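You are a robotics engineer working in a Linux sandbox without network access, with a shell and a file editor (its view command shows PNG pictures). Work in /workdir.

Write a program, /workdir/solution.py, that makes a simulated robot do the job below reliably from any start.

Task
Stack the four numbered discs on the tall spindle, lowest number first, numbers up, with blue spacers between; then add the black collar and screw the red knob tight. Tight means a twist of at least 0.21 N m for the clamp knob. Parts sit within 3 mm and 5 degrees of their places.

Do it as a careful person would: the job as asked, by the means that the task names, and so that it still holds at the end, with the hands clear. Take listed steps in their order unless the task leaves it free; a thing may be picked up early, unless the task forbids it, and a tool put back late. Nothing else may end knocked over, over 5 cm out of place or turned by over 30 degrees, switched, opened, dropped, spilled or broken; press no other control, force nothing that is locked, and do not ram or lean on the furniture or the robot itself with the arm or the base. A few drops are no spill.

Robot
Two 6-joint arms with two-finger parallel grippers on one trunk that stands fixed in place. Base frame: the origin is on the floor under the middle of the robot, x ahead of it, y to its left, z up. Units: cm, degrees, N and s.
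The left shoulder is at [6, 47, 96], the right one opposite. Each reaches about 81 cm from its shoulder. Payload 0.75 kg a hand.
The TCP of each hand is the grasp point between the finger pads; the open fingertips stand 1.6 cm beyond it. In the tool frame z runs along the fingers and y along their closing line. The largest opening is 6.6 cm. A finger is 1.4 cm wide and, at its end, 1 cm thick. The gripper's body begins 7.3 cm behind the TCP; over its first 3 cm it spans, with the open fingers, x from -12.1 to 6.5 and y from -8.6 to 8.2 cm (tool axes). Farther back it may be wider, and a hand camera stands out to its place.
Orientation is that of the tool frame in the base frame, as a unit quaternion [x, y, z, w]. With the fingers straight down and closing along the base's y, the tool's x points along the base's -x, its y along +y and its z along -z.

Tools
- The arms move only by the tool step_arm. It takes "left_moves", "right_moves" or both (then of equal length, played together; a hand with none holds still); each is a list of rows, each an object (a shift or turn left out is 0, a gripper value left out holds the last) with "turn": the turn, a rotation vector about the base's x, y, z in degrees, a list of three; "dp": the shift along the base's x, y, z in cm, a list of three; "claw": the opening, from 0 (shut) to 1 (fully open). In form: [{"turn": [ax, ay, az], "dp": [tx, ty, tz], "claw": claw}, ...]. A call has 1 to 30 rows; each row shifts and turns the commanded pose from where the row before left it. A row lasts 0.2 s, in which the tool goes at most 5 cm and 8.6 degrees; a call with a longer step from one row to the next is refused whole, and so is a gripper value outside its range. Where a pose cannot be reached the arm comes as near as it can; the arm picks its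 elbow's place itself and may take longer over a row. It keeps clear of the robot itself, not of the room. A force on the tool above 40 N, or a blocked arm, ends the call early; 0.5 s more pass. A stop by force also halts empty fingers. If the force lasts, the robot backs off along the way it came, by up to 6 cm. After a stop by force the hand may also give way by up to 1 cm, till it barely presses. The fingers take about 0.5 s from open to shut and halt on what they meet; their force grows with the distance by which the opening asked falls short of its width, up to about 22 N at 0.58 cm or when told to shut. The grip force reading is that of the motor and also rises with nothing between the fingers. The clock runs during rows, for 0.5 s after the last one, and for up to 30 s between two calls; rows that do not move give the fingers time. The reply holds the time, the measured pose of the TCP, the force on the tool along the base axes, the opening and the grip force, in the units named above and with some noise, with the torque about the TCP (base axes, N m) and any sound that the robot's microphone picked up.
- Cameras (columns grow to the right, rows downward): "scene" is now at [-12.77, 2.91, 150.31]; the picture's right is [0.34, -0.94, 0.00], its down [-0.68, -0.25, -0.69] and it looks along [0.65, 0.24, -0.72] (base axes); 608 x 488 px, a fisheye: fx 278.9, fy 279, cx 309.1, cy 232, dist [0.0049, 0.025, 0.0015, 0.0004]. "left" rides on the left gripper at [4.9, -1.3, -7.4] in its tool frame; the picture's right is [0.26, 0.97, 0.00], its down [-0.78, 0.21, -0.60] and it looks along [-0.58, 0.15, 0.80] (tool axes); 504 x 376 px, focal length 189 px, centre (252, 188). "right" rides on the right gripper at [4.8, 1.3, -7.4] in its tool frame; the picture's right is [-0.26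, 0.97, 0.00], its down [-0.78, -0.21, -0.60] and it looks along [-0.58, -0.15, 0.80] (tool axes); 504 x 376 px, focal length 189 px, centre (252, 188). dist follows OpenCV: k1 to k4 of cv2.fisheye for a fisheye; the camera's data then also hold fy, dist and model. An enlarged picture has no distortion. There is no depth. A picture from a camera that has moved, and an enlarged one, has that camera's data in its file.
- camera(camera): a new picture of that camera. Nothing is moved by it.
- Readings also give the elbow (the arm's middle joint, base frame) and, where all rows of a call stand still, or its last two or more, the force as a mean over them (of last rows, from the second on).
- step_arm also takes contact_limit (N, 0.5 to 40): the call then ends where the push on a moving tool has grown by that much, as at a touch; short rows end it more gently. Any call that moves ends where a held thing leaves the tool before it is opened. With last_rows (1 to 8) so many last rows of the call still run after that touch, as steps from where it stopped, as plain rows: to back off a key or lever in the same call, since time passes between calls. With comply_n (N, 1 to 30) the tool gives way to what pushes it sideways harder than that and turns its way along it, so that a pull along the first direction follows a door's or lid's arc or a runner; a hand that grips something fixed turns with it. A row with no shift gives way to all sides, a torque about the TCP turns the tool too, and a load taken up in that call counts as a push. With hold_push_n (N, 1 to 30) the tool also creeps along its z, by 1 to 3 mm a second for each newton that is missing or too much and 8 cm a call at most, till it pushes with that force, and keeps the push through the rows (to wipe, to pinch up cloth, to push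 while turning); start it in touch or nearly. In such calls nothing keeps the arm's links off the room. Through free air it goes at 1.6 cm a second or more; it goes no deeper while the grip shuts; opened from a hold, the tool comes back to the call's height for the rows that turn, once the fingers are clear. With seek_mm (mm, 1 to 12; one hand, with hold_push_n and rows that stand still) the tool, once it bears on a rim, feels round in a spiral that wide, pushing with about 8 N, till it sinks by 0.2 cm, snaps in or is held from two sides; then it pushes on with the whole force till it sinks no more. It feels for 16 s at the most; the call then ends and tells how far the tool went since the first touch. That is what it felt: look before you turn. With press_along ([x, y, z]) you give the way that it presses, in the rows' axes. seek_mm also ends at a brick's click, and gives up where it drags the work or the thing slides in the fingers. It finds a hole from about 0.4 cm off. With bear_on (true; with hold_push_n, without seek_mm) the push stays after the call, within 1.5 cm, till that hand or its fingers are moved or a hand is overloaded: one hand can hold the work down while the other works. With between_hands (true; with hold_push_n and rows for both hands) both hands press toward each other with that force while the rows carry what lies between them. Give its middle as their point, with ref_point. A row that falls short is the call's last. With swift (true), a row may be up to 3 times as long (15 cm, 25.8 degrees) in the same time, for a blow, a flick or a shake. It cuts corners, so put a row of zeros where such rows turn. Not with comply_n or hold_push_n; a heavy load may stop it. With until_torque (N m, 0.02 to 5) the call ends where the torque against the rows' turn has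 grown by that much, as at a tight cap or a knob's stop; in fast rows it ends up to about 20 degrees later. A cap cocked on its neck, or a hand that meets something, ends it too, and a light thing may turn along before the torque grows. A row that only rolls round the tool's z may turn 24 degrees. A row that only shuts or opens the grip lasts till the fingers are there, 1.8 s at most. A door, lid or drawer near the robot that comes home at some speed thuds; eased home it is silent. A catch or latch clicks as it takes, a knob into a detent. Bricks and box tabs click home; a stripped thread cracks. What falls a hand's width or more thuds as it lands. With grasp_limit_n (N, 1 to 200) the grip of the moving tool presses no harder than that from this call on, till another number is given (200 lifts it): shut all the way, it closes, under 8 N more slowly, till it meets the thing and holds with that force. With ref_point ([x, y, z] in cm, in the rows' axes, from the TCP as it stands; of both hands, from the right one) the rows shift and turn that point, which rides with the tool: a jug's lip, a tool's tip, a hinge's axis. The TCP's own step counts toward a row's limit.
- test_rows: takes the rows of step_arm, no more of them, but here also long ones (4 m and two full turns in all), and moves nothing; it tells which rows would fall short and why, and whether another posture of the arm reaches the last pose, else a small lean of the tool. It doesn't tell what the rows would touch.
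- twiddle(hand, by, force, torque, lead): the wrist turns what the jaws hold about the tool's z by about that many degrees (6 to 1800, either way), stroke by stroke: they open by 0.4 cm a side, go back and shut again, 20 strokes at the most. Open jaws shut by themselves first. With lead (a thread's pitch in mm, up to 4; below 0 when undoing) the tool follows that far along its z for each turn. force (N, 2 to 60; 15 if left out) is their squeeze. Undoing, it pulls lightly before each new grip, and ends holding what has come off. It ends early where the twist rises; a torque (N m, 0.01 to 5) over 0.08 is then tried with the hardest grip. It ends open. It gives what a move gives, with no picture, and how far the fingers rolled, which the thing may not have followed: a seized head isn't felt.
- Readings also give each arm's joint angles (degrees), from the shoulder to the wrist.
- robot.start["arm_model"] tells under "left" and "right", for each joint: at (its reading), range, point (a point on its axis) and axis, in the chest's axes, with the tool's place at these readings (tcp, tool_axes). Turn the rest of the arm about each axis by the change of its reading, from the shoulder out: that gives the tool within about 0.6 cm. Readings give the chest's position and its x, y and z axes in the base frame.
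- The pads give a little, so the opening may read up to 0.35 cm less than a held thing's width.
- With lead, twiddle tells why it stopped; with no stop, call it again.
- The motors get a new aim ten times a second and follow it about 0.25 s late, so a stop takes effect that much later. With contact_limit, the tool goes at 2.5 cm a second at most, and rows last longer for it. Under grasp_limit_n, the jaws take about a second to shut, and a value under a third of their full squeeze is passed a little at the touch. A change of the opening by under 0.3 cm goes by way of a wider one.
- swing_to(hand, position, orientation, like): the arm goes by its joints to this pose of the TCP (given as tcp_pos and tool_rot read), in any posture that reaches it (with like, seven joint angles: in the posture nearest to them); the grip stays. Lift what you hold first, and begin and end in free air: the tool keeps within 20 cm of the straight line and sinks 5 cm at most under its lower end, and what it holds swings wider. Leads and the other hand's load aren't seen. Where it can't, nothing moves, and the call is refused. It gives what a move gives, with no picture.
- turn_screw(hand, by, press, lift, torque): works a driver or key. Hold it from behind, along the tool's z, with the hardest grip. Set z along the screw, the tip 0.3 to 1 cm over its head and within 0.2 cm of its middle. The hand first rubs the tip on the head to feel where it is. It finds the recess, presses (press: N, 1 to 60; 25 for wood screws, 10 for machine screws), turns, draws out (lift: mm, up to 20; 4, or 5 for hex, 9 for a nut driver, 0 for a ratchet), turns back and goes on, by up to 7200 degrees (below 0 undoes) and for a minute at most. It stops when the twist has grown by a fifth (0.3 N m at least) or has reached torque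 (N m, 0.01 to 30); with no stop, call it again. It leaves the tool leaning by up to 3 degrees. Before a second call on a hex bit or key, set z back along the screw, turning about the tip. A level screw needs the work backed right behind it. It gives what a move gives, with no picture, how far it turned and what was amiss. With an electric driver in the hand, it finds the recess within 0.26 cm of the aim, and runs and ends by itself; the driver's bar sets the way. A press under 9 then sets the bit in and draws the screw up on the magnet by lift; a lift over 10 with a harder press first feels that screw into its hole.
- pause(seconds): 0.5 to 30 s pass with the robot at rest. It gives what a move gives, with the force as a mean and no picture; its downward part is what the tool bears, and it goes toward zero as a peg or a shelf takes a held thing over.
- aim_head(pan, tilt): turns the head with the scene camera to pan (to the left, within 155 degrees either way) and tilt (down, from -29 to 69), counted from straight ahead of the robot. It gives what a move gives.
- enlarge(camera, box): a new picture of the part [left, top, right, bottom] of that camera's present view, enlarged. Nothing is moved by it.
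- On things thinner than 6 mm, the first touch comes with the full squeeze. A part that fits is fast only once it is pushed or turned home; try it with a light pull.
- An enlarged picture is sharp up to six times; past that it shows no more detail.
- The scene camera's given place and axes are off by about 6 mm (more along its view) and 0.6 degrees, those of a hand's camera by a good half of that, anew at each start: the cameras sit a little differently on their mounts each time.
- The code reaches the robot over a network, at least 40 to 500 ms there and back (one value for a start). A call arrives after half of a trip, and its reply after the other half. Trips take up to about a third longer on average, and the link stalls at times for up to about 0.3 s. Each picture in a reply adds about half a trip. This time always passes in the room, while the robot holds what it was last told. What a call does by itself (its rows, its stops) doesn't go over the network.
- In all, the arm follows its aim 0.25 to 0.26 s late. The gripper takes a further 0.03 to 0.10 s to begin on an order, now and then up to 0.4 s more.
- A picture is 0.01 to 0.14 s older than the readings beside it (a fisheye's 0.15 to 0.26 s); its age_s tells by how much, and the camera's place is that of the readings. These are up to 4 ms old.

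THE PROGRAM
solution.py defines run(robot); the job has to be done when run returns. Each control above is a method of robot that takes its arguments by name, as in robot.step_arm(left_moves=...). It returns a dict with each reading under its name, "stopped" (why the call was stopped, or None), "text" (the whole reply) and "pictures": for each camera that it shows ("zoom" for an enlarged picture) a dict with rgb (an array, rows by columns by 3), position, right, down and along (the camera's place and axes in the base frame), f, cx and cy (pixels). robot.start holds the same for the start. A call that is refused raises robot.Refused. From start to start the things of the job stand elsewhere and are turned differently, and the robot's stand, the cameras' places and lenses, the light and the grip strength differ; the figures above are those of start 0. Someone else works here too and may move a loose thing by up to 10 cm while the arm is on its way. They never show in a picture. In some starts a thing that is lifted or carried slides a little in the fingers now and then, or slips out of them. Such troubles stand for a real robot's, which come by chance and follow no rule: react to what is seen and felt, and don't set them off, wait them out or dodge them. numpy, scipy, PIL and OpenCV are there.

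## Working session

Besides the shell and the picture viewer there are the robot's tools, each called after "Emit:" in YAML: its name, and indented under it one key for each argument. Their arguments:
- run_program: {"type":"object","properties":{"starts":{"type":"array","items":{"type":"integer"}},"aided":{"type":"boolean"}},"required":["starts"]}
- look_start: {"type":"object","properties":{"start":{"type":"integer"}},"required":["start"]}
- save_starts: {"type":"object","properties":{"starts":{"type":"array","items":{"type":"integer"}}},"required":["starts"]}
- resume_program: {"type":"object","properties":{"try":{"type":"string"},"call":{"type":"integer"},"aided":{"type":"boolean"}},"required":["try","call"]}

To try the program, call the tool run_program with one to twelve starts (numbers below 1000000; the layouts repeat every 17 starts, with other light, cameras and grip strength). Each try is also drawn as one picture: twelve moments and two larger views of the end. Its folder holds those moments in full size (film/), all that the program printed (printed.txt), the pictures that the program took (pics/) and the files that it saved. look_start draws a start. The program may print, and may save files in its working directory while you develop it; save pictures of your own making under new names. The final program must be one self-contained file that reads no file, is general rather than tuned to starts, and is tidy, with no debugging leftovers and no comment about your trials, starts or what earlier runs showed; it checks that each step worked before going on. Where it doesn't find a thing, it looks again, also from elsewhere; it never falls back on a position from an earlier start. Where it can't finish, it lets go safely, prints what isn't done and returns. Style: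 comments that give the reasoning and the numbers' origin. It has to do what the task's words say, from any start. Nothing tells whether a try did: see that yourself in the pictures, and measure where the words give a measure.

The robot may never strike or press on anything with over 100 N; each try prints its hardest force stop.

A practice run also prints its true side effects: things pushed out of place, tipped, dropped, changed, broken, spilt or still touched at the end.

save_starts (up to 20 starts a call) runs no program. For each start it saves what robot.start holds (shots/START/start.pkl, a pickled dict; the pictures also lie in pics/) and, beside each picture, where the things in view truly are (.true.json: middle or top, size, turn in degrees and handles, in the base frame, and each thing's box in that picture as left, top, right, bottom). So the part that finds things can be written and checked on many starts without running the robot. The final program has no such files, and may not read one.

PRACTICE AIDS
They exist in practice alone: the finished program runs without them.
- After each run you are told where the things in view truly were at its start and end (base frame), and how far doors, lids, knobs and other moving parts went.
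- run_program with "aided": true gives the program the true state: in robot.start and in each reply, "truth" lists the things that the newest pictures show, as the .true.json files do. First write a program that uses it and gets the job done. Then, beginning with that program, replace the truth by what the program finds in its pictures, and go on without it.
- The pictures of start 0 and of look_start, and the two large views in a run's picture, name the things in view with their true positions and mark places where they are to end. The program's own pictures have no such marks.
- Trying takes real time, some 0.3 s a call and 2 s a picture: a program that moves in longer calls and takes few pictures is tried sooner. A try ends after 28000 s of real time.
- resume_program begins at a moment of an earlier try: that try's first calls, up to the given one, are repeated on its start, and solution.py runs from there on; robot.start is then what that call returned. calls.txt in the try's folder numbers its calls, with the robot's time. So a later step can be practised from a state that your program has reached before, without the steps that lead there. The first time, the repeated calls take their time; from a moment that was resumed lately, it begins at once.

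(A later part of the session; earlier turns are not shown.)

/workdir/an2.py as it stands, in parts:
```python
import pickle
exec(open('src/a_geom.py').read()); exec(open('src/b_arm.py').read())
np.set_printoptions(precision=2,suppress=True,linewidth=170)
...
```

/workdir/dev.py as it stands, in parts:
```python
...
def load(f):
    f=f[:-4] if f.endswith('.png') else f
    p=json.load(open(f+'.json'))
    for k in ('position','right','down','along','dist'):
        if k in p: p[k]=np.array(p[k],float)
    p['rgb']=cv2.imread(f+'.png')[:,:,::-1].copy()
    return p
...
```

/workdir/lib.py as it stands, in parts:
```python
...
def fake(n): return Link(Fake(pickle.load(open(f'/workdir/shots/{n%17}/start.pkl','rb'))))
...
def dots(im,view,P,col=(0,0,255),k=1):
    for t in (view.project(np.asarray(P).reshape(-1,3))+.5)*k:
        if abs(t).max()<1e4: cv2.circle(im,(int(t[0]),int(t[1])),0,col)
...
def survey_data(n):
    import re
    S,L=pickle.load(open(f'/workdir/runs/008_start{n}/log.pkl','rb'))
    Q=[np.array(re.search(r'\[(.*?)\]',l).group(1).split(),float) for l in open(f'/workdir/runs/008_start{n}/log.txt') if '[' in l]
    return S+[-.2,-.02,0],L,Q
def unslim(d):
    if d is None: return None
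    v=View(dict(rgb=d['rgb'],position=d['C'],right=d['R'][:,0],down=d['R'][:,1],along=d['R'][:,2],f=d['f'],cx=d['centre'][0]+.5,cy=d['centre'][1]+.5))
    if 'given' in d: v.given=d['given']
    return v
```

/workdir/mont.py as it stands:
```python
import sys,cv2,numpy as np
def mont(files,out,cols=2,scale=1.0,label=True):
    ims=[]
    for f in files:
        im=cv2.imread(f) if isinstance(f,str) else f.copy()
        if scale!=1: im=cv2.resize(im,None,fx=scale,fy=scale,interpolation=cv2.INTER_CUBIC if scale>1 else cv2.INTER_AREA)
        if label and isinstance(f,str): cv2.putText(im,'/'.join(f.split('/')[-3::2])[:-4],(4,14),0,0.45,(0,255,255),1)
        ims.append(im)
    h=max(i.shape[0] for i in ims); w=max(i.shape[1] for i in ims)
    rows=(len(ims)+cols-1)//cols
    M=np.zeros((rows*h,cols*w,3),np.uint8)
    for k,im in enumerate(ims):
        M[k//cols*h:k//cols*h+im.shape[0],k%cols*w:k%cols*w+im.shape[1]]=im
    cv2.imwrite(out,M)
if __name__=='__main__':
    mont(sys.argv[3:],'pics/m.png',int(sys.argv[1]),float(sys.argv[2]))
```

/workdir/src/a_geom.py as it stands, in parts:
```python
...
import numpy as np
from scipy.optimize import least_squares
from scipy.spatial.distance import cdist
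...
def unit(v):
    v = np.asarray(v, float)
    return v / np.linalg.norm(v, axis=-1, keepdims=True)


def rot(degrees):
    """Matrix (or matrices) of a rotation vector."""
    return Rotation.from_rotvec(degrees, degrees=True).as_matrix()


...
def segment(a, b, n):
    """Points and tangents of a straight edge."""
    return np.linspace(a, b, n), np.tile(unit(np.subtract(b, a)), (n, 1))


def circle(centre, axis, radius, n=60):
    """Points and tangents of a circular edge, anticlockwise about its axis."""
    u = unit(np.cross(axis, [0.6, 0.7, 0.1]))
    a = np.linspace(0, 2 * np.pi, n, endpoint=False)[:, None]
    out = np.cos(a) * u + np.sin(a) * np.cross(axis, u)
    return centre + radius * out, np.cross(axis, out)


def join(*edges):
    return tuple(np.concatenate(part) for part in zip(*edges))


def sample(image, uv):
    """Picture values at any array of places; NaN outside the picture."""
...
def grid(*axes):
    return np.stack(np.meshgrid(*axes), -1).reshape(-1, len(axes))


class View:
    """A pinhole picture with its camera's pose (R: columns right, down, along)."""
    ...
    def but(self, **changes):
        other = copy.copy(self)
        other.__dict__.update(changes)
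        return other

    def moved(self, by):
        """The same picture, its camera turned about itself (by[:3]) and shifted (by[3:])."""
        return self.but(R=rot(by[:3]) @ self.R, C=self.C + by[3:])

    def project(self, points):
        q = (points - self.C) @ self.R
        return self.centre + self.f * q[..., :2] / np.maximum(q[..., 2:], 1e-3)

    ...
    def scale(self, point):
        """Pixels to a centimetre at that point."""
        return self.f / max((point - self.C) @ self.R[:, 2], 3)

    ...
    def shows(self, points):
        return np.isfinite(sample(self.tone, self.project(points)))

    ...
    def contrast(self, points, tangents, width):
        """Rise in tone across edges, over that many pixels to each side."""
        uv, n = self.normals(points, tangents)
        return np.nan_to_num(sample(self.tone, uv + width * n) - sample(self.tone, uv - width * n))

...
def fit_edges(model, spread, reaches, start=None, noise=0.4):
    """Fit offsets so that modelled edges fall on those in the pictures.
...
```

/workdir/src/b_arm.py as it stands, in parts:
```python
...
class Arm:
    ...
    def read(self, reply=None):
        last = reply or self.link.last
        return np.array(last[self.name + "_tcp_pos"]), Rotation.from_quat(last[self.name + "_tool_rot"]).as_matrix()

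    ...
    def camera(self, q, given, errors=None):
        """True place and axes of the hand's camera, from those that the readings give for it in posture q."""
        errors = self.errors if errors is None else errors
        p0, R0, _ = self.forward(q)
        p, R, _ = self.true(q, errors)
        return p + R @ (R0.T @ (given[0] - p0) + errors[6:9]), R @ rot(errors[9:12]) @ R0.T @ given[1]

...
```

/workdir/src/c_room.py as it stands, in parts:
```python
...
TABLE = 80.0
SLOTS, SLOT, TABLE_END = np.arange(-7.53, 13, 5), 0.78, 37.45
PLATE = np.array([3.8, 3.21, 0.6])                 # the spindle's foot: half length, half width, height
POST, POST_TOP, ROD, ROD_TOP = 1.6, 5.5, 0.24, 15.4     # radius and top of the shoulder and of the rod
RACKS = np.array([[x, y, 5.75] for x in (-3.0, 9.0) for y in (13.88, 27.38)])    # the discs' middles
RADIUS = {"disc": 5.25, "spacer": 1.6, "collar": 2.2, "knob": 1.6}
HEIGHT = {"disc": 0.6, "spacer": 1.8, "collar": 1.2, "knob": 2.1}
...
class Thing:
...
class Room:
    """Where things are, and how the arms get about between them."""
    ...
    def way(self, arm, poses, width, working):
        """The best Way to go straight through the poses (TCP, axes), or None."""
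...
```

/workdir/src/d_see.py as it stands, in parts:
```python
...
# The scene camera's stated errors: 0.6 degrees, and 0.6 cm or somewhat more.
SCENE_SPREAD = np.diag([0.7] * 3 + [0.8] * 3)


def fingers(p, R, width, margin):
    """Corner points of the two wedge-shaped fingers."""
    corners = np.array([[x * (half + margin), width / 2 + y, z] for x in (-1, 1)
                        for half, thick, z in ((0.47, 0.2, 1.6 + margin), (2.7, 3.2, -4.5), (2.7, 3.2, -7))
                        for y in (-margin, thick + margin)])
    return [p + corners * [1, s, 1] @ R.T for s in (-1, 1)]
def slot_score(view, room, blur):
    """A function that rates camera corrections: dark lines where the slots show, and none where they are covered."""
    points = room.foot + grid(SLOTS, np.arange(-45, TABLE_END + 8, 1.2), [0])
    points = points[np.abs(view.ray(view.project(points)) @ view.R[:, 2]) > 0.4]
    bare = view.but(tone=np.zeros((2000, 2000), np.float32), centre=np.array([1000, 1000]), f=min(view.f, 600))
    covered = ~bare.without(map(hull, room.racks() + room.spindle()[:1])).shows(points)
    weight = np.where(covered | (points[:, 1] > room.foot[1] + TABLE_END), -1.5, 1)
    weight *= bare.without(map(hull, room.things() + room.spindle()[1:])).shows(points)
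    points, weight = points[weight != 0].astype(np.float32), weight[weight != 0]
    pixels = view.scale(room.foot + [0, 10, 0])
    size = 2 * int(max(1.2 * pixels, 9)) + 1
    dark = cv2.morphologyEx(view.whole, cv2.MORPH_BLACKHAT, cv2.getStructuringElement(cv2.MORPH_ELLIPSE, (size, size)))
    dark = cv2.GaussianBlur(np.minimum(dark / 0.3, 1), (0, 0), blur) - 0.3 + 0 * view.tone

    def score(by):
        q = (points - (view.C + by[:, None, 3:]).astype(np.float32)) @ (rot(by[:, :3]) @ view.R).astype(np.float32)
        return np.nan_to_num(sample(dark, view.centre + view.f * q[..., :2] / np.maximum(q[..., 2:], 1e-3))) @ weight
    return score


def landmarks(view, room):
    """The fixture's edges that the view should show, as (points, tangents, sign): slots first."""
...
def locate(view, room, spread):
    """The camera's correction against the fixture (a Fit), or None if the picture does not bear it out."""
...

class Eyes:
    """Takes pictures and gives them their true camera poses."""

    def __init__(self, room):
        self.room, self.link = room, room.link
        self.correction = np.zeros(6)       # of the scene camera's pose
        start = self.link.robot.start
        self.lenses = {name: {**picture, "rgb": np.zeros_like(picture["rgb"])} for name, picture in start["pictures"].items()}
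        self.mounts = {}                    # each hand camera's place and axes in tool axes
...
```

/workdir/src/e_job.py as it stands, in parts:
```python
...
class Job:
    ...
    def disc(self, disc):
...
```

View /workdir/pics/m.png

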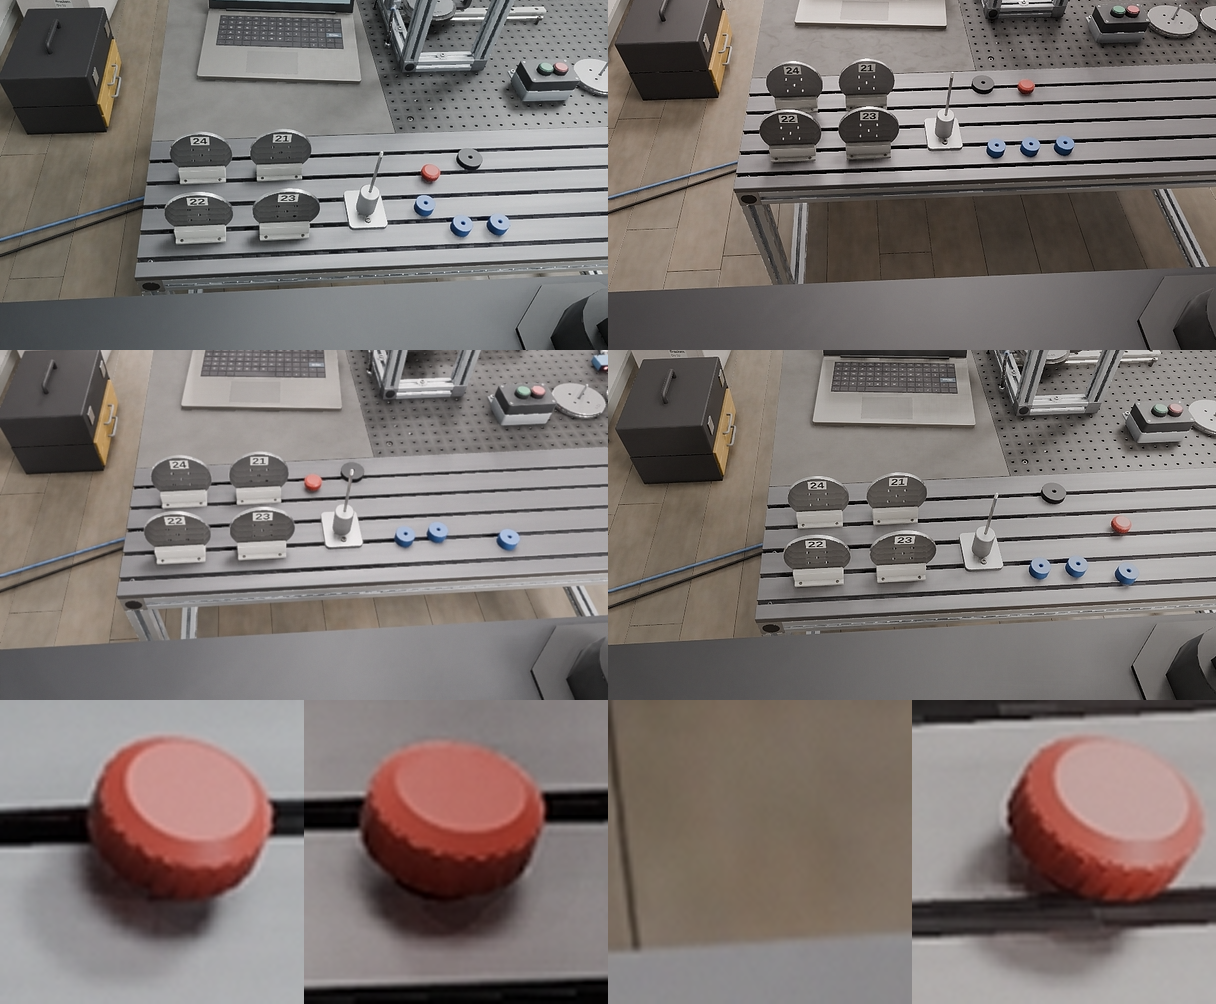

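```bash
cd /workdir && cat > p2.py <<'E'
__name__='x'; exec(open('p1.py').read())
ims=[]
for n in (18,22,26):
    S,L=pickle.load(open(f'runs/011_start{n}/log.pkl','rb'))
    row=[]
    for kind in('spacer','collar','knob'):
        e=[e for e in L[1:] if e['kind']==kind and e['tag']=='hover2'][0]; R=e['R']; v=unslim(e['views'][2])
        cands=e['c']+grid(np.arange(-1,1,.1),[0],np.arange(-1,1,.1))@R.T; sp=np.zeros((6,6)); sp[:3,:3]=R*[.3,.3,.3]; sp[3:,3:]=R*[.5,.1,.5]
        c,f,h,s=fit(v,kind,e['c'],Z,sp,cands); print(n,kind,(c-e['truth']['centre'])@R,h)
        im=np.clip(255*(bgr(v)/255.)**.6,0,255).astype(np.uint8)
        for cv in curves(v,v,kind,c,f,120): dots(im,v,cv[1],(0,255,0))
        if kind=='spacer': dots(im,v,circle(c+f*.9,f,.375,30)[0],(0,255,255)); dots(im,v,circle(c+f*.9,f,1.55,90)[0],(0,255,255))
        if kind=='knob': dots(im,v,circle(c+f*1.05,f,1.25,90)[0],(0,255,255))
        row.append(im[10:350,70:440])
    ims.append(np.hstack(row))
cv2.imwrite('pics/m.png',cv2.resize(np.vstack(ims),None,fx=1.25,fy=1.25))
E
python3 p2.py
```

```text
18 spacer [ 0.11 -0.05  0.09] [57]
18 collar [0.11 0.04 0.02] [51  5]
18 knob [0.1  0.02 0.05] [44]
22 spacer [-0.11 -0.07  0.03] [58]
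22 collar [ 0.04 -0.03 -0.03] [47  7]
22 knob [ 0.13  0.   -0.01] [47]
26 spacer [-0.08 -0.16  0.11] [53]
26 collar [-0.   -0.14 -0.01] [48  6]
26 knob [ 0.16 -0.05 -0.03] [46]
```

View /workdir/pics/m.png

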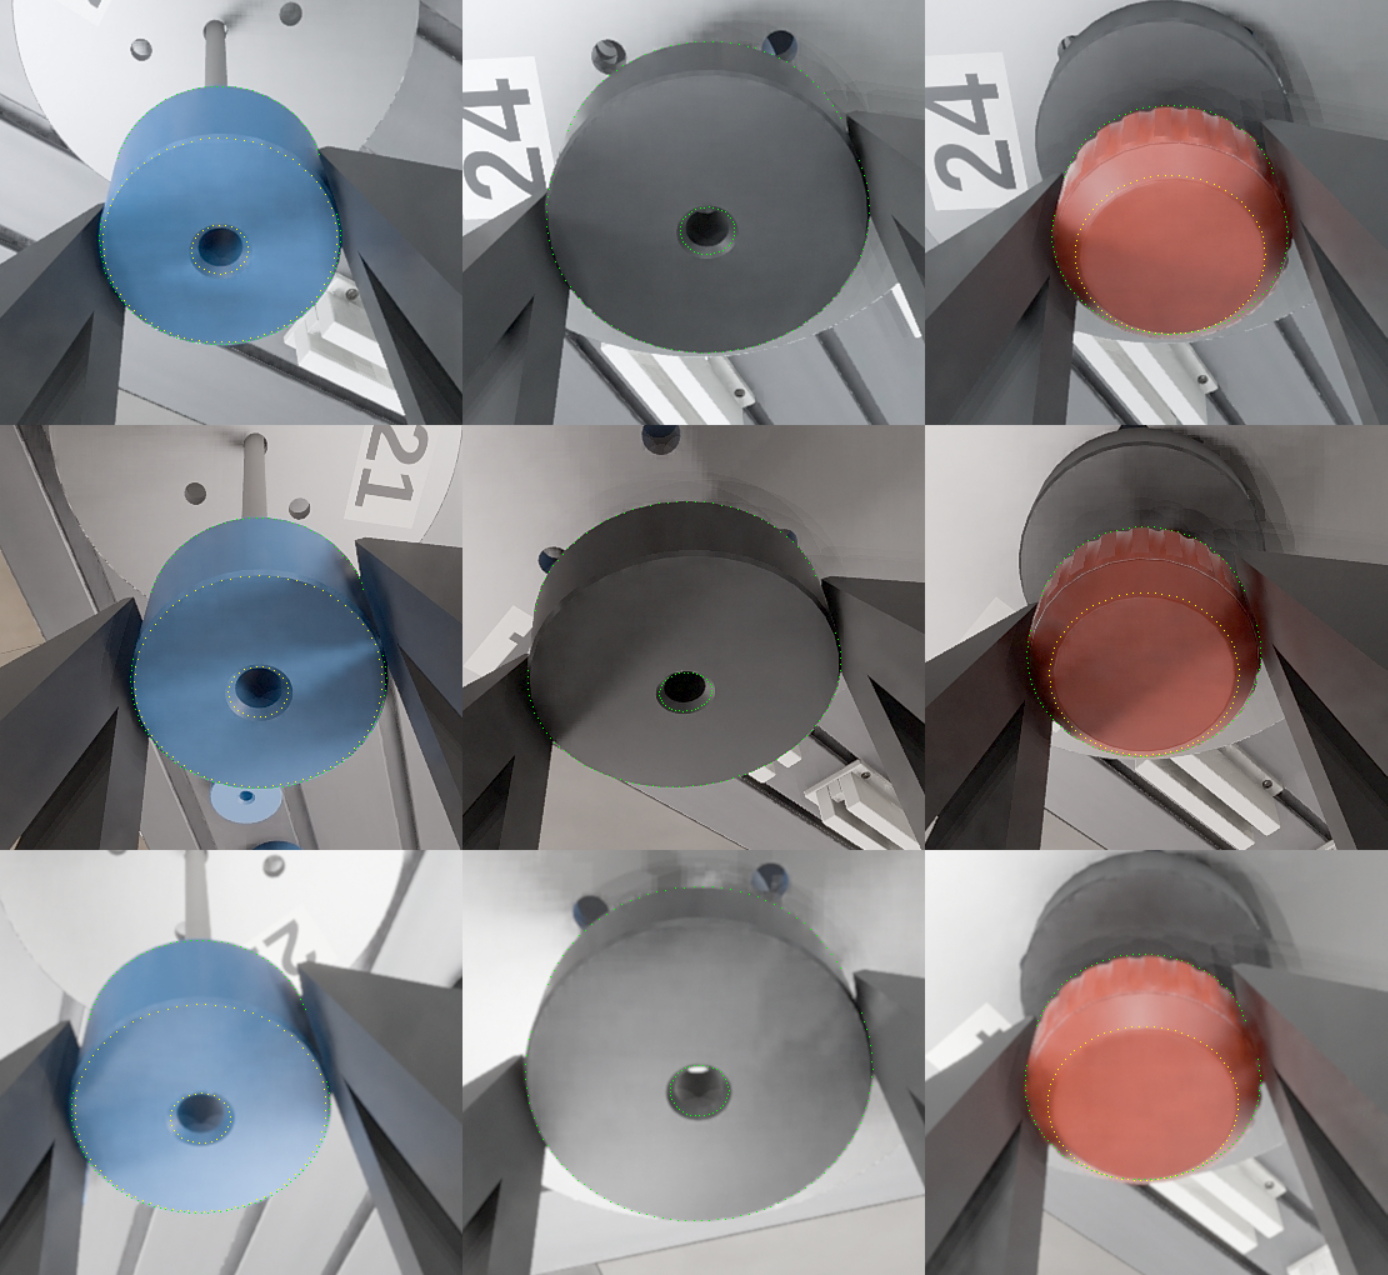

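```bash
cd /workdir && cat > p2.py <<'E'
__name__='x'; exec(open('p1.py').read())
D=[]
for n in (18,22,26,29,39,43,46):
    S,L=pickle.load(open(f'runs/011_start{n}/log.pkl','rb'))
    D+=[(n,e,unslim(e['views'][2])) for e in L[1:] if e['kind']!='disc' and e['tag']=='hover2']
def curves(view,tint,kind,centre,face,n=60):
    c=[(tint,*outline(view,kind,centre,face,n),int(kind!="disc"))]
    if kind in("disc","collar"):
        p,t=circle(face*(HEIGHT[kind]/2-.1),face,.28,n//3); c.append((view,centre[...,None,:]+p,t,1))
    return c
def go(kind,tilt=.3,show=False):
    out=[]
    for n,e,v in D:
        if e['kind']!=kind: continue
        R=e['R']; cands=e['c']+grid(np.arange(-1,1,.1),[0],np.arange(-1,1,.1))@R.T; sp=np.zeros((6,6)); sp[:3,:3]=R*[.3,tilt,.3]; sp[3:,3:]=R*[.5,.1,.5]
        c,f,h,s=fit(v,kind,e['c'],Z,sp,cands); d=c-e['truth']['centre']; out.append(np.r_[d,d@R[:,0],(c-e['p'])@R[:,1],np.degrees(np.cross(Z,f))@R[:,1],h[0],h[-1]])
        if show: print(n,out[-1],R[:,0])
    out=np.array(out); print(kind,RIMS[kind],RADIUS[kind],tilt,'mean',out.mean(0),'sd',out.std(0))
for r in(.82,.78):
    RIMS['spacer']=(-r,r); go('spacer',show=r==.82); go('spacer',3)
for r in(.52,.48):
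    RIMS['collar']=(-r,r); go('collar',show=r==.52); go('collar',3)
for rad,lo,hi in((1.6,-.25,.6),(1.57,-.3,.65),(1.57,-.25,.65),(1.57,-.2,.7),(1.55,-.3,.7)):
    RIMS['knob']=(lo,hi); RADIUS['knob']=rad; go('knob'); go('knob',3)
E
python3 p2.py
```

```text
18 [-0.09 -0.14  0.03  0.16 -0.   -0.18 59.   59.  ] [-0.71 -0.71 -0.  ]
18 [ 0.01 -0.19  0.09  0.19 -0.06 -0.19 59.   59.  ] [ 0.26 -0.97 -0.  ]
18 [-0.06 -0.13  0.02  0.11 -0.01 -0.22 60.   60.  ] [ 0.26 -0.97 -0.  ]
22 [-0.06 -0.07  0.08 -0.07 -0.03 -0.08 57.   57.  ] [ 0.  1. -0.]
22 [-0.05 -0.11  0.1  -0.11 -0.03 -0.11 55.   55.  ] [ 0.  1. -0.]
22 [-0.09 -0.08  0.04  0.1   0.04 -0.09 59.   59.  ] [-0.26 -0.97 -0.  ]
26 [-0.12 -0.09  0.02 -0.01 -0.04 -0.17 56.   56.  ] [-0.5   0.87  0.  ]
26 [-0.07 -0.12  0.12  0.14  0.03 -0.19 58.   58.  ] [-0.26 -0.97 -0.  ]
26 [-0.04 -0.2   0.12  0.21  0.04 -0.14 58.   58.  ] [-0.26 -0.97 -0.  ]
29 [-0.06 -0.15  0.07  0.13 -0.09 -0.14 59.   59.  ] [ 0.26 -0.97 -0.  ]
29 [-0.01 -0.17  0.01  0.16 -0.05 -0.16 60.   60.  ] [ 0.26 -0.97 -0.  ]
29 [ 0.   -0.19  0.05  0.19 -0.06 -0.25 59.   59.  ] [ 0. -1. -0.]
39 [-0.03 -0.1   0.09 -0.1  -0.   -0.23 57.   57.  ] [0. 1. 0.]
39 [-0.04 -0.11  0.03 -0.11 -0.01 -0.14 56.   56.  ] [0. 1. 0.]
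39 [-0.02 -0.05  0.13  0.06  0.06 -0.12 56.   56.  ] [-0.26 -0.97 -0.  ]
43 [-0.04 -0.01  0.01  0.01 -0.05 -0.1  58.   58.  ] [-0.5   0.87  0.  ]
43 [-0.1  -0.1   0.09  0.12  0.07 -0.2  59.   59.  ] [-0.26 -0.97 -0.  ]
43 [-0.11 -0.12  0.03  0.14  0.07 -0.18 59.   59.  ] [-0.26 -0.97 -0.  ]
46 [-0.07 -0.21  0.11  0.18 -0.03 -0.1  59.   59.  ] [ 0.26 -0.97  0.  ]
46 [-0.05 -0.13  0.04  0.11 -0.04 -0.19 57.   57.  ] [ 0.26 -0.97 -0.  ]
46 [-0.1  -0.09  0.04  0.09 -0.03 -0.28 57.   57.  ] [ 0. -1. -0.]
spacer (-0.82, 0.82) 1.6 0.3 mean [-0.06 -0.12  0.06  0.08 -0.01 -0.16 57.95 57.95] sd [0.04 0.05 0.04 0.1  0.04 0.05 1.4  1.4 ]
spacer (-0.82, 0.82) 1.6 3 mean [-0.06 -0.13  0.07  0.09 -0.01 -1.79 57.57 57.57] sd [0.04 0.06 0.04 0.1  0.05 0.58 1.76 1.76]
spacer (-0.78, 0.78) 1.6 0.3 mean [-0.06 -0.13  0.14  0.11 -0.   -0.21 56.95 56.95] sd [0.04 0.07 0.04 0.1  0.04 0.06 2.08 2.08]
spacer (-0.78, 0.78) 1.6 3 mean [-0.07 -0.14  0.14  0.13  0.   -2.21 56.33 56.33] sd [0.04 0.08 0.04 0.1  0.04 0.37 2.23 2.23]
18 [-0.08 -0.14  0.08  0.15  0.   -0.09 52.   20.  ] [-0.26 -0.97 -0.  ]
22 [-0.04 -0.1   0.09  0.08  0.04 -0.68 47.   20.  ] [-0.49 -0.83 -0.26]
26 [-0.03 -0.14  0.1   0.03  0.05 -0.05 49.   12.  ] [-1.  0.  0.]
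29 [-0.08 -0.29  0.29  0.29 -0.06 -0.23 36.   12.  ] [ 0. -1. -0.]
39 [-0.05 -0.08  0.04  0.08  0.02 -0.81 51.   20.  ] [-0.48 -0.84 -0.26]
43 [-0.42  0.03  0.41  0.42  0.03  0.01 34.   12.  ] [-1.  0. -0.]
46 [-0.09 -0.18  0.07  0.18  0.   -0.15 50.   20.  ] [ 0. -1. -0.]
collar (-0.52, 0.52) 2.2 0.3 mean [-0.11 -0.13  0.15  0.17  0.01 -0.29 45.57 16.57] sd [0.13 0.09 0.13 0.13 0.03 0.3  6.86 3.96]
collar (-0.52, 0.52) 2.2 3 mean [-0.1  -0.12  0.16  0.17  0.02 -0.11 44.14 17.14] sd [0.12 0.1  0.15 0.12 0.04 1.25 8.9  3.31]
collar (-0.48, 0.48) 2.2 0.3 mean [-0.13 -0.16  0.22  0.2   0.02 -0.53 44.71 16.43] sd [0.12 0.11 0.14 0.12 0.03 0.44 7.99 4.17]
collar (-0.48, 0.48) 2.2 3 mean [-0.11 -0.16  0.23  0.2   0.01 -0.44 44.86 16.57] sd [0.1  0.14 0.19 0.14 0.04 1.67 7.95 3.92]
knob (-0.25, 0.6) 1.6 0.3 mean [-0.06 -0.13  0.05  0.14 -0.01  0.04 45.57 45.57] sd [0.02 0.04 0.07 0.05 0.04 0.16 4.37 4.37]
knob (-0.25, 0.6) 1.6 3 mean [-0.07 -0.14  0.08  0.15 -0.01  0.57 47.71 47.71] sd [0.03 0.04 0.08 0.04 0.03 2.7  3.57 3.57]
knob (-0.3, 0.65) 1.57 0.3 mean [-0.08 -0.16  0.11  0.17 -0.    0.09 45.57 45.57] sd [0.03 0.04 0.07 0.05 0.04 0.15 4.75 4.75]
knob (-0.3, 0.65) 1.57 3 mean [-0.09 -0.17  0.14  0.19  0.    2.08 48.   48.  ] sd [0.03 0.05 0.09 0.05 0.03 3.13 3.02 3.02]
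knob (-0.25, 0.65) 1.57 0.3 mean [-0.09 -0.17  0.11  0.19 -0.    0.12 45.57 45.57] sd [0.03 0.04 0.07 0.05 0.04 0.17 4.37 4.37]
knob (-0.25, 0.65) 1.57 3 mean [-0.1  -0.19  0.15  0.21  0.01  1.51 47.86 47.86] sd [0.03 0.04 0.08 0.05 0.03 2.7  3.36 3.36]
knob (-0.2, 0.7) 1.57 0.3 mean [-0.09 -0.17  0.06  0.19  0.    0.11 45.57 45.57] sd [0.03 0.04 0.08 0.05 0.04 0.17 4.75 4.75]
knob (-0.2, 0.7) 1.57 3 mean [-0.1  -0.19  0.1   0.22  0.01  1.52 48.   48.  ] sd [0.03 0.04 0.08 0.05 0.03 2.66 3.16 3.16]
knob (-0.3, 0.7) 1.55 0.3 mean [-0.1  -0.18  0.14  0.21  0.01  0.08 44.14 44.14] sd [0.03 0.04 0.08 0.05 0.03 0.12 4.36 4.36]
knob (-0.3, 0.7) 1.55 3 mean [-0.11 -0.21  0.17  0.23  0.01  3.03 48.43 48.43] sd [0.04 0.05 0.09 0.06 0.03 3.31 3.2  3.2 ]
```

```bash
cd /workdir && cat > p3.py <<'E'
exec(open('p2.py').read().split('def go')[0])
RIMS['collar']=(-.55,.55)
ims=[]
for n,e,v in D:
    if e['kind']=='collar' and n in(29,43,46):
        kind='collar';R=e['R']
        cands=e['c']+grid(np.arange(-1,1,.1),[0],np.arange(-1,1,.1))@R.T; sp=np.zeros((6,6)); sp[:3,:3]=R*[.3,.3,.3]; sp[3:,3:]=R*[.5,.1,.5]
        c,f,h,s=fit(v,kind,e['c'],Z,sp,cands); print(n,kind,(c-e['truth']['centre']),h,cands[rate(v,kind,cands,Z,.12).argmax()]-e['truth']['centre'])
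        im=np.clip(255*(bgr(v)/255.)**.6,0,255).astype(np.uint8)
        for cv in curves(v,v,kind,c,f,120): dots(im,v,cv[1],(0,255,0))
        ims.append(im[0:370,30:480])
cv2.imwrite('pics/m.png',np.hstack(ims))
# rod in the calibrated frame
for n in (18,22,26,29,39,43,46):
    S,L=pickle.load(open(f'runs/011_start{n}/log.pkl','rb'))
    V=[(unslim(e['views'][1]),e['top']) for e in L[1:] if e['arm']=='right' and e['tag'] in('before','lifted','placed') and e['top']<91]
    def model(x):
        out=[]
        for v,top in V:
            side=unit(np.cross(Z,v.C-S))*ROD
            for s in(1,-1): out.append((v,*segment(S+[*x,top-80+1.5]+s*side,S+[*x,15]+s*side,15),0))
        return out
    f=fit_edges(model,np.eye(2)*.3,(2.5,2,1.5)); print(n,f.x,np.sqrt(np.diag(f.covariance)),f.hits.sum())
E
python3 p3.py
```

```text
29 collar [-0.08 -0.28  0.25] [35 13] [-0.02 -0.46  0.56]
43 collar [-0.47  0.02  0.43] [34  7] [-0.62  0.07  0.63]
46 collar [-0.08 -0.16  0.03] [51 20] [-0.   -0.14  0.09]
18 [0.03 0.06] [0.   0.01] 201
22 [-0.08 -0.01] [0.   0.01] 147
26 [-0.05 -0.08] [0.   0.01] 136
29 [-0.05  0.03] [0.   0.02] 181
39 [-0.07 -0.02] [0.   0.01] 124
43 [-0.06  0.01] [0.   0.01] 167
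46 [-0.1  -0.19] [0.   0.02] 161
```

View /workdir/pics/m.png

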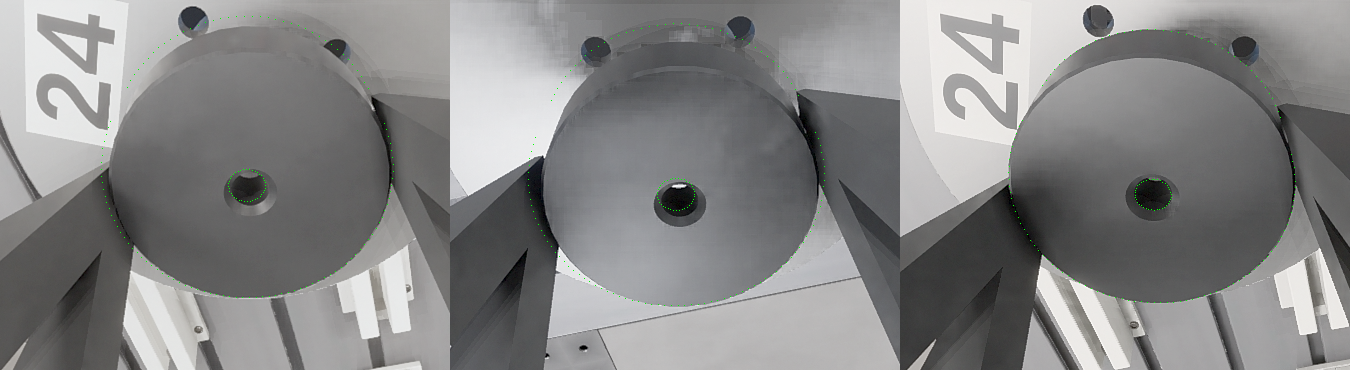

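```bash
cd /workdir && cp -r src src_proto && sed -i 's/np.arange(-7.53, 13, 5), 0.78, 37.45/np.arange(-7.48, 13, 5), 0.78, 37.5/' src/c_room.py && python3 - <<'E'
s=open('src/d_see.py').read()
head=s[:s.index('class Eyes:')]
new='''def find_foot(view, room):
    """Where the spindle stands, to a centimetre or so: the slots and racks are slid over a picture of the table."""
    room.foot = np.array([40.0, -10.0, TABLE])
    shifts = grid(np.arange(-14, 14, 0.25), np.arange(-22, 22, 0.5), [0])
    score = slot_score(view, room, 1.5)(np.c_[0 * shifts, -shifts])
    for points, tangents, sign in landmarks(view, room)[1:]:
        score += sign * np.clip(view.contrast(points + shifts[:, None], tangents, 3), -0.3, 0.3).sum(1) / 0.3
    return room.foot + shifts[score.argmax()]


def tinted(view, kind):
    """The picture in a tone in which that kind of thing is dark."""
    if kind in ("disc", "collar"):
        return view
    red, green, blue = np.log(cv2.GaussianBlur(view.rgb, (0, 0), 0.8) + 20).transpose(2, 0, 1)
    return view.but(tone=(red - blue if kind == "spacer" else green - red) + 0 * view.tone)


def outline(view, kind, centre, face, n):
    """The edges of a thing as (points, tangents, sign), for one middle or many; face is its side toward the camera."""
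    out, tangents = circle(np.zeros(3), face, 1, n)
    rim = centre[..., None, :] + RADIUS[kind] * out
    wall = ((view.C - rim) * out).sum(-1, keepdims=True) > 0        # where its wall shows, the lower rim bounds it
    curves = [(rim + np.where(wall, *RIMS[kind]) * face, tangents, int(kind != "disc"))]    # steel mirrors: any tone
    if kind in BORES:       # these two have no colour, but a black bore
        points, tangents = circle(BORES[kind] * face, face, BORE, n // 3)
        curves.append((centre[..., None, :] + points, tangents, 1))
    return curves


def rate(view, kind, centres, face):
    """How well each of these middles suits the picture: 1 for a clear edge all round, near and farther from it."""
    scores = []
    for points, tangents, sign in outline(view, kind, centres, face, 30):
        for width in (0.05, 0.15):
            rise = view.contrast(points, tangents, max(width * view.scale(centres.mean(0)), 1.5))
            scores.append(np.clip(rise if sign else np.abs(rise), -0.25, 0.25).mean(-1) / 0.25)
    return np.mean(scores, 0)


def measure(view, kind, centres, face, shift, turn=np.eye(3) / 100):
    """The middle and face of a thing, begun from the best of the middles offered; None if it is not there.

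    The columns of shift and turn say how far it may be expected to lie from that, and which way.
    """
    view = tinted(view, kind)
    scores = rate(view, kind, centres, face)
    start, pixels = centres[scores.argmax()], view.scale(centres[scores.argmax()])
    fit = fit_edges(lambda by: [(view, *curve) for curve in outline(view, kind, start + by[3:], rot(by[:3]) @ face, 60)],
                    block_diag(turn, shift), np.maximum(pixels * np.array([0.2, 0.1, 0.06]), [3, 2.5, 2]),
                    noise=max(0.4, pixels / 80))
    if scores.max() < 0.35 or fit.hits[0] < 25:
        return None
    return start + fit.x[3:], rot(fit.x[:3]) @ face


def around(centre, axes, reach, step):
    """A grid of places about a centre, spanned by the columns of axes."""
    return centre + grid(*[np.arange(-reach, reach + 1e-6, step)] * axes.shape[1]) @ axes.T


def standing(view, kind, places):
    """The middles of all things of a kind that stand on any of these places."""
    centres, tint = places + Z * HEIGHT[kind] / 2, tinted(view, kind)
    centres = centres[view.shows(centres + Z * HEIGHT[kind] / 2)]
    if not len(centres):
        return []
    scores, found = rate(tint, kind, centres, Z), []
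    while scores.max() > 0.3:
        centre = centres[scores.argmax()]
        seen = measure(view, kind, around(centre, np.eye(3, 2), 0.3, 0.1), Z, np.diag([0.5, 0.5, 0.02]))
        found += [seen[0]] if seen else []
        scores[np.linalg.norm(centres - centre, axis=1) < 1.8 * RADIUS[kind]] = 0
    return found


def glyph(ink):
    """A digit cut to its bounds and brought to one size, with zero mean and unit length."""
    x, y, w, h = cv2.boundingRect((ink > 0.5).astype(np.uint8))
    small = cv2.GaussianBlur(cv2.resize(ink[y:y + h, x:x + w], (16, 24), interpolation=cv2.INTER_AREA), (0, 0), 1)
    return unit((small - small.mean()).ravel())


def read_number(view, disc):
    """The number on a racked disc and how like its digits the ink looks; None if no digits show."""
    across, up = np.meshgrid(np.arange(-2.4, 2.4, 0.025), np.arange(1.8, -1.8, -0.025))
    points = disc.centre - X * HEIGHT["disc"] / 2 - across[..., None] * Y + (LABEL + up[..., None]) * Z
    patch = np.nan_to_num(sample(view.rgb.mean(2), view.project(points))).astype(np.uint8)
    level, white = cv2.threshold(patch, 0, 1, cv2.THRESH_OTSU)
    # Digits are the dark islands of the right height (about 1.2 cm) in the white label.
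    _, islands, boxes, _ = cv2.connectedComponentsWithStats(1 - white, connectivity=4)
    digits = [k for k in np.argsort(boxes[:, 0]) if 30 < boxes[k, 3] < 70 and 8 < boxes[k, 2] < 60]
    text, likeness = "", 1
    for k in digits:
        ink, scores = glyph((islands == k).astype(np.float32)), {}
        for digit, font, weight in itertools.product("0123456789", FONTS, (7, 10)):
            model = cv2.putText(np.zeros((110, 110), np.uint8), digit, (20, 85), font, 3, 1, weight)
            scores[digit] = max(scores.get(digit, -1), ink @ glyph(model.astype(np.float32)))
        text += max(scores, key=scores.get)
        likeness = min(likeness, max(scores.values()))
        if DEBUG: print(sorted([(round(float(v),2),d) for d,v in scores.items()])[-2:],end=' ')
    return (int(text), likeness) if text else None


'''
head=head.replace('''SCENE_SPREAD = np.diag([0.7] * 3 + [0.8] * 3)
''','''SCENE_SPREAD = np.diag([0.7] * 3 + [0.8] * 3)
# Measured in enlargements. Heights from a thing's middle: of the ends of its widest part, and of its bore's mouth.
RIMS = {"disc": (-0.25, 0.25), "spacer": (-0.85, 0.85), "collar": (-0.55, 0.55), "knob": (-0.27, 0.62)}
BORES, BORE = {"disc": 0.3, "collar": 0.5}, 0.28
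LABEL = 3.55        # the number's height above a racked disc's middle
FONTS = cv2.FONT_HERSHEY_SIMPLEX, cv2.FONT_HERSHEY_COMPLEX      # without and with serifs
DEBUG=0
''')
open('src/d_see.py','w').write(head+new+s[s.index('class Eyes:'):])
s=open('src/a_geom.py').read()
s=s.replace('from scipy.optimize','from scipy.linalg import block_diag\nfrom scipy.optimize')
open('src/a_geom.py','w').write(s)
E
cat > p4.py <<'E'
exec(open('lib.py').read()); DEBUG=1
def setup(n,S=None):
    room=Room(fake(n)); room.foot=np.array([40.,-10,80]) if S is None else S
    room.loose=[Thing('disc',c) for c in room.foot+RACKS]; return room
if __name__=='__main__':
  for n in (17,18,19,20,21,22,23,7,25,26,30,32):
    S,L,Q=survey_data(n); t=time.time()
    v=View(L[1][2]['pictures']['zoom']); room=setup(n); foot=find_foot(v,room); room=setup(n,foot)
    v2=View(L[2][2]['pictures']['zoom']); fit=locate(v2,room,SCENE_SPREAD)
    print(n,foot-S,fit and (fit.x,fit.hits),'%.1f'%(time.time()-t))
    v3=View(L[3][2]['pictures']['zoom']).moved(fit.x)
    print([read_number(v3,d) for d in room.loose],int(v3.f))
E
python3 p4.py 2>&1 | sed 's/np.float32//g' | cut -c1-330
```

```text
17 [-1.3  -0.43  0.  ] (array([ 0.09, -0.33,  0.6 , -0.61, -0.76, -0.35]), array([262,  29,  24,  38,  36,  36,  36])) 2.3
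[(0.38, '3'), (0.9, '2')] [(0.61, '2'), (0.82, '3')] [(0.39, '7'), (0.92, '2')] [(0.43, '3'), (0.87, '2')] [(0.39, '7'), (0.89, '2')] [(0.52, '2'), (0.92, '1')] [(0.41, '7'), (0.87, '2')] [(0.26, '1'), (0.79, '4')] [(23, np.float64(0.8183157949526876)), (22, np.float64(0.8738363190901166)), (21, np.float64(0.8942037963889187)), 
18 [-1.8   1.57  0.  ] (array([-0.88, -0.74, -0.16, -1.52,  1.35, -0.11]), array([324,  30,  24,  38,  38,  35,  35])) 2.8
[(0.4, '3'), (0.92, '2')] [(0.62, '2'), (0.82, '3')] [(0.42, '7'), (0.89, '2')] [(0.39, '3'), (0.9, '2')] [(0.43, '3'), (0.87, '2')] [(0.51, '2'), (0.93, '1')] [(0.41, '7'), (0.91, '2')] [(0.29, '1'), (0.8, '4')] [(23, np.float64(0.8220160368591576)), (22, np.float64(0.8937445053008275)), (21, np.float64(0.8716649168497925)), (2
19 [0.2  0.07 0.  ] (array([-0.22, -0.05,  0.23,  0.09,  0.38, -0.52]), array([285,  34,  23,  38,  38,  35,  35])) 2.2
[(0.38, '3'), (0.92, '2')] [(0.62, '2'), (0.83, '3')] [(0.43, '7'), (0.93, '2')] [(0.39, '7'), (0.93, '2')] [(0.42, '7'), (0.89, '2')] [(0.51, '2'), (0.91, '1')] [(0.42, '3'), (0.88, '2')] [(0.28, '1'), (0.8, '4')] [(23, np.float64(0.8300426463749597)), (22, np.float64(0.9317540518705842)), (21, np.float64(0.8857116420587292)), 
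20 [-0.05  0.07  0.  ] (array([ 0.14, -0.07, -0.1 , -0.94,  0.07,  1.29]), array([297,  26,  24,  38,  38,  36,  36])) 2.4
[(0.41, '7'), (0.89, '2')] [(0.6, '2'), (0.81, '3')] [(0.36, '7'), (0.92, '2')] [(0.42, '7'), (0.92, '2')] [(0.4, '3'), (0.92, '2')] [(0.51, '2'), (0.92, '1')] [(0.39, '7'), (0.9, '2')] [(0.29, '1'), (0.79, '4')] [(23, np.float64(0.8091474717085864)), (22, np.float64(0.9167784709087494)), (21, np.float64(0.9163805368418854)), (2
21 [-0.05 -0.43  0.  ] (array([ 0.05,  0.09,  0.66,  0.47, -0.75, -0.74]), array([290,  27,  24,  38,  38,  36,  36])) 2.6
[(0.43, '3'), (0.88, '2')] [(0.62, '2'), (0.83, '3')] [(0.4, '7'), (0.92, '2')] [(0.42, '3'), (0.9, '2')] [(0.41, '7'), (0.89, '2')] [(0.53, '2'), (0.93, '1')] [(0.39, '7'), (0.9, '2')] [(0.3, '1'), (0.79, '4')] [(23, np.float64(0.8279011324004579)), (22, np.float64(0.896708875856321)), (21, np.float64(0.8884860662741213)), (24,
22 [ 0.2  -0.43  0.  ] (array([ 0.27,  0.2 ,  0.46,  0.5 , -0.74, -0.4 ]), array([284,  18,  24,  36,  38,  37,  36])) 2.3
[(0.4, '3'), (0.9, '2')] [(0.6, '2'), (0.8, '3')] [(0.39, '3'), (0.86, '2')] [(0.39, '7'), (0.92, '2')] [(0.41, '3'), (0.87, '2')] [(0.52, '2'), (0.92, '1')] [(0.4, '7'), (0.89, '2')] [(0.29, '1'), (0.81, '4')] [(23, np.float64(0.8028483694948242)), (22, np.float64(0.8623351912376702)), (21, np.float64(0.8738706758829458)), (24,
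23 [0.2  0.07 0.  ] (array([ 0.19, -0.26,  0.36, -0.3 , -0.6 , -0.43]), array([292,  26,  23,  38,  38,  36,  36])) 2.2
[(0.42, '7'), (0.93, '2')] [(0.6, '2'), (0.81, '3')] [(0.39, '3'), (0.91, '2')] [(0.42, '7'), (0.9, '2')] [(0.41, '7'), (0.9, '2')] [(0.54, '2'), (0.93, '1')] [(0.4, '3'), (0.91, '2')] [(0.32, '1'), (0.78, '4')] [(23, np.float64(0.8145052872879972)), (22, np.float64(0.9001609033230282)), (21, np.float64(0.8996736601175941)), (24
7 [-1.55 -0.93  0.  ] (array([-0.02, -0.33,  0.59, -0.95, -0.71,  0.08]), array([283,  25,  24,  37,  37,  34,  35])) 2.3
[(0.44, '7'), (0.9, '2')] [(0.63, '2'), (0.81, '3')] [(0.4, '7'), (0.92, '2')] [(0.43, '7'), (0.9, '2')] [(0.45, '7'), (0.89, '2')] [(0.53, '2'), (0.91, '1')] [(0.42, '7'), (0.89, '2')] [(0.32, '1'), (0.81, '4')] [(23, np.float64(0.8089319550139296)), (22, np.float64(0.8951481560307114)), (21, np.float64(0.8902286119021829)), (2
25 [0.45 0.07 0.  ] (array([ 0.48,  0.1 , -0.19,  1.18, -0.45, -1.29]), array([297,  23,  24,  38,  38,  35,  35])) 2.5
[(0.41, '7'), (0.91, '2')] [(0.61, '2'), (0.82, '3')] [(0.41, '7'), (0.91, '2')] [(0.41, '3'), (0.91, '2')] [(0.42, '3'), (0.9, '2')] [(0.52, '2'), (0.94, '1')] [(0.42, '3'), (0.9, '2')] [(0.3, '1'), (0.8, '4')] [(23, np.float64(0.8201525038812049)), (22, np.float64(0.9061355305801329)), (21, np.float64(0.8972269968744782)), (24
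26 [-0.3   0.07  0.  ] (array([ 0.36, -0.25, -0.17,  0.11,  0.05, -0.66]), array([282,  27,  23,  38,  38,  35,  34])) 2.4
[(0.42, '3'), (0.91, '2')] [(0.6, '2'), (0.82, '3')] [(0.42, '7'), (0.91, '2')] [(0.4, '3'), (0.92, '2')] [(0.44, '7'), (0.9, '2')] [(0.53, '2'), (0.92, '1')] [(0.45, '7'), (0.91, '2')] [(0.3, '1'), (0.78, '4')] [(23, np.float64(0.8195708788500004)), (22, np.float64(0.9140843021377593)), (21, np.float64(0.902517584673307)), (24,
30 [ 0.7  -0.43  0.  ] (array([ 0.66,  0.19, -0.21,  1.54, -0.54, -0.87]), array([277,  23,  21,  38,  38,  36,  36])) 2.5
[(0.41, '3'), (0.93, '2')] [(0.62, '2'), (0.82, '3')] [(0.4, '7'), (0.92, '2')] [(0.42, '7'), (0.91, '2')] [(0.42, '7'), (0.88, '2')] [(0.52, '2'), (0.94, '1')] [(0.4, '3'), (0.92, '2')] [(0.29, '1'), (0.79, '4')] [(23, np.float64(0.8212891592924128)), (22, np.float64(0.9097957334711162)), (21, np.float64(0.8814156821992669)), (
32 [ 0.7  -0.43  0.  ] (array([ 0.45,  0.21,  0.31,  0.09, -0.49,  0.14]), array([285,  33,  23,  38,  38,  33,  34])) 2.4
[(0.45, '7'), (0.9, '2')] [(0.59, '8'), (0.83, '3')] [(0.43, '3'), (0.89, '2')] [(0.41, '3'), (0.91, '2')] [(0.42, '7'), (0.89, '2')] [(0.51, '2'), (0.92, '1')] [(0.42, '7'), (0.89, '2')] [(0.28, '1'), (0.78, '4')] [(23, np.float64(0.825248646002776)), (22, np.float64(0.8942999483142395)), (21, np.float64(0.8865092621619346)), (
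```

```bash
cd /workdir && cat > p5.py <<'E'
__name__='x'; exec(open('p4.py').read())
def rod(view,room):
    foot=room.foot; side=unit(np.cross(Z,view.C-foot))
    sides=join(*[segment(foot+s*ROD*side+Z*(POST_TOP+2),foot+s*ROD*side+Z*(ROD_TOP-.3),20) for s in(1,-1)])
    p,t=circle(foot+Z*(POST_TOP-.05),Z,POST,30); 
    return [(*sides,0),(p,t,0)]
ims=[]; R=collections.defaultdict(list)
for n in (18,22,26,29,39,43,46):
    S,L=pickle.load(open(f'runs/011_start{n}/log.pkl','rb')); S=S+[0,.04,0]; room=setup(n,S)
    V=[unslim(v) for v in L[0]['views']]
    f0=locate(V[0],room,SCENE_SPREAD)
    out={'whole':f0.x}
    for name,use,withrod in(('both',(0,1),0),('both+rod',(0,1),1),('all+rod',(0,1,2),1)):
        cs=[(V[i],c) for i in use for c in landmarks(V[i].moved(f0.x),room)+(rod(V[i],room) if withrod and i else [])]
        f=fit_edges(lambda by:[(v.moved(by),*c) for v,c in cs],SCENE_SPREAD,(4,3,2),f0.x); out[name]=f.x
    v=V[2].moved(f.x); im=bgr(v)
    for c in rod(v,room): dots(im,v,c[0],(0,255,0))
    dots(im,v,circle(S+Z*ROD_TOP,Z,.15,12)[0]); dots(im,v,circle(S+Z*(ROD_TOP-.09),Z,.24,16)[0],(255,0,0)); u=v.project(S+Z*ROD_TOP).astype(int)
    ims.append(cv2.resize(im[u[1]-20:u[1]+60,u[0]-25:u[0]+25],None,fx=4,fy=4,interpolation=cv2.INTER_NEAREST))
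    for name,x in out.items():
        for e in L[1:]:
            if e['kind']=='disc' and e['tag'] in('hover','hover2'):
                T=np.array(e['truth']['centre']); v=unslim(e['views'][0]).moved(x)
                m=measure(v,'disc',around(e['c'],np.eye(3,2),1,.05),Z,np.diag([.5,.5,.01]))
                R[name].append(np.r_[m[0]-T,n] if m else [9,9,9,n])
for k,r in R.items():
    r=np.array(r); print(k,r[:,:3].mean(0),r[:,:3].std(0),abs(r[:,:3]).max(0),[r[r[:,3]==n,:2].mean(0) for n in np.unique(r[:,3])])
cv2.imwrite('pics/m.png',np.hstack(ims))
E
python3 p5.py
```

```text
whole [ 0.01  0.04 -0.01] [0.06 0.04 0.05] [0.19 0.12 0.14] [array([-0.01,  0.07]), array([0.02, 0.03]), array([ 0.09, -0.  ]), array([-0.03,  0.08]), array([0.02, 0.02]), array([0.03, 0.05]), array([-0.03,  0.06])]
both [0.2  0.22 0.16] [1.19 1.18 1.19] [9. 9. 9.] [array([0.02, 0.08]), array([0.04, 0.05]), array([0.12, 0.03]), array([0.  , 0.09]), array([0.06, 0.03]), array([0.06, 0.07]), array([1.1 , 1.19])]
both+rod [ 0.03 -0.04 -0.01] [0.06 0.03 0.05] [0.2  0.1  0.14] [array([ 0.  , -0.03]), array([ 0.05, -0.07]), array([ 0.1 , -0.06]), array([-0.01, -0.01]), array([ 0.06, -0.05]), array([ 0.05, -0.03]), array([-0.03, -0.01])]
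all+rod [ 0.05 -0.05 -0.  ] [0.06 0.03 0.05] [0.21 0.11 0.14] [array([ 0.03, -0.05]), array([ 0.06, -0.07]), array([ 0.11, -0.08]), array([-0.  , -0.03]), array([ 0.07, -0.06]), array([ 0.06, -0.04]), array([-0.01, -0.03])]
```

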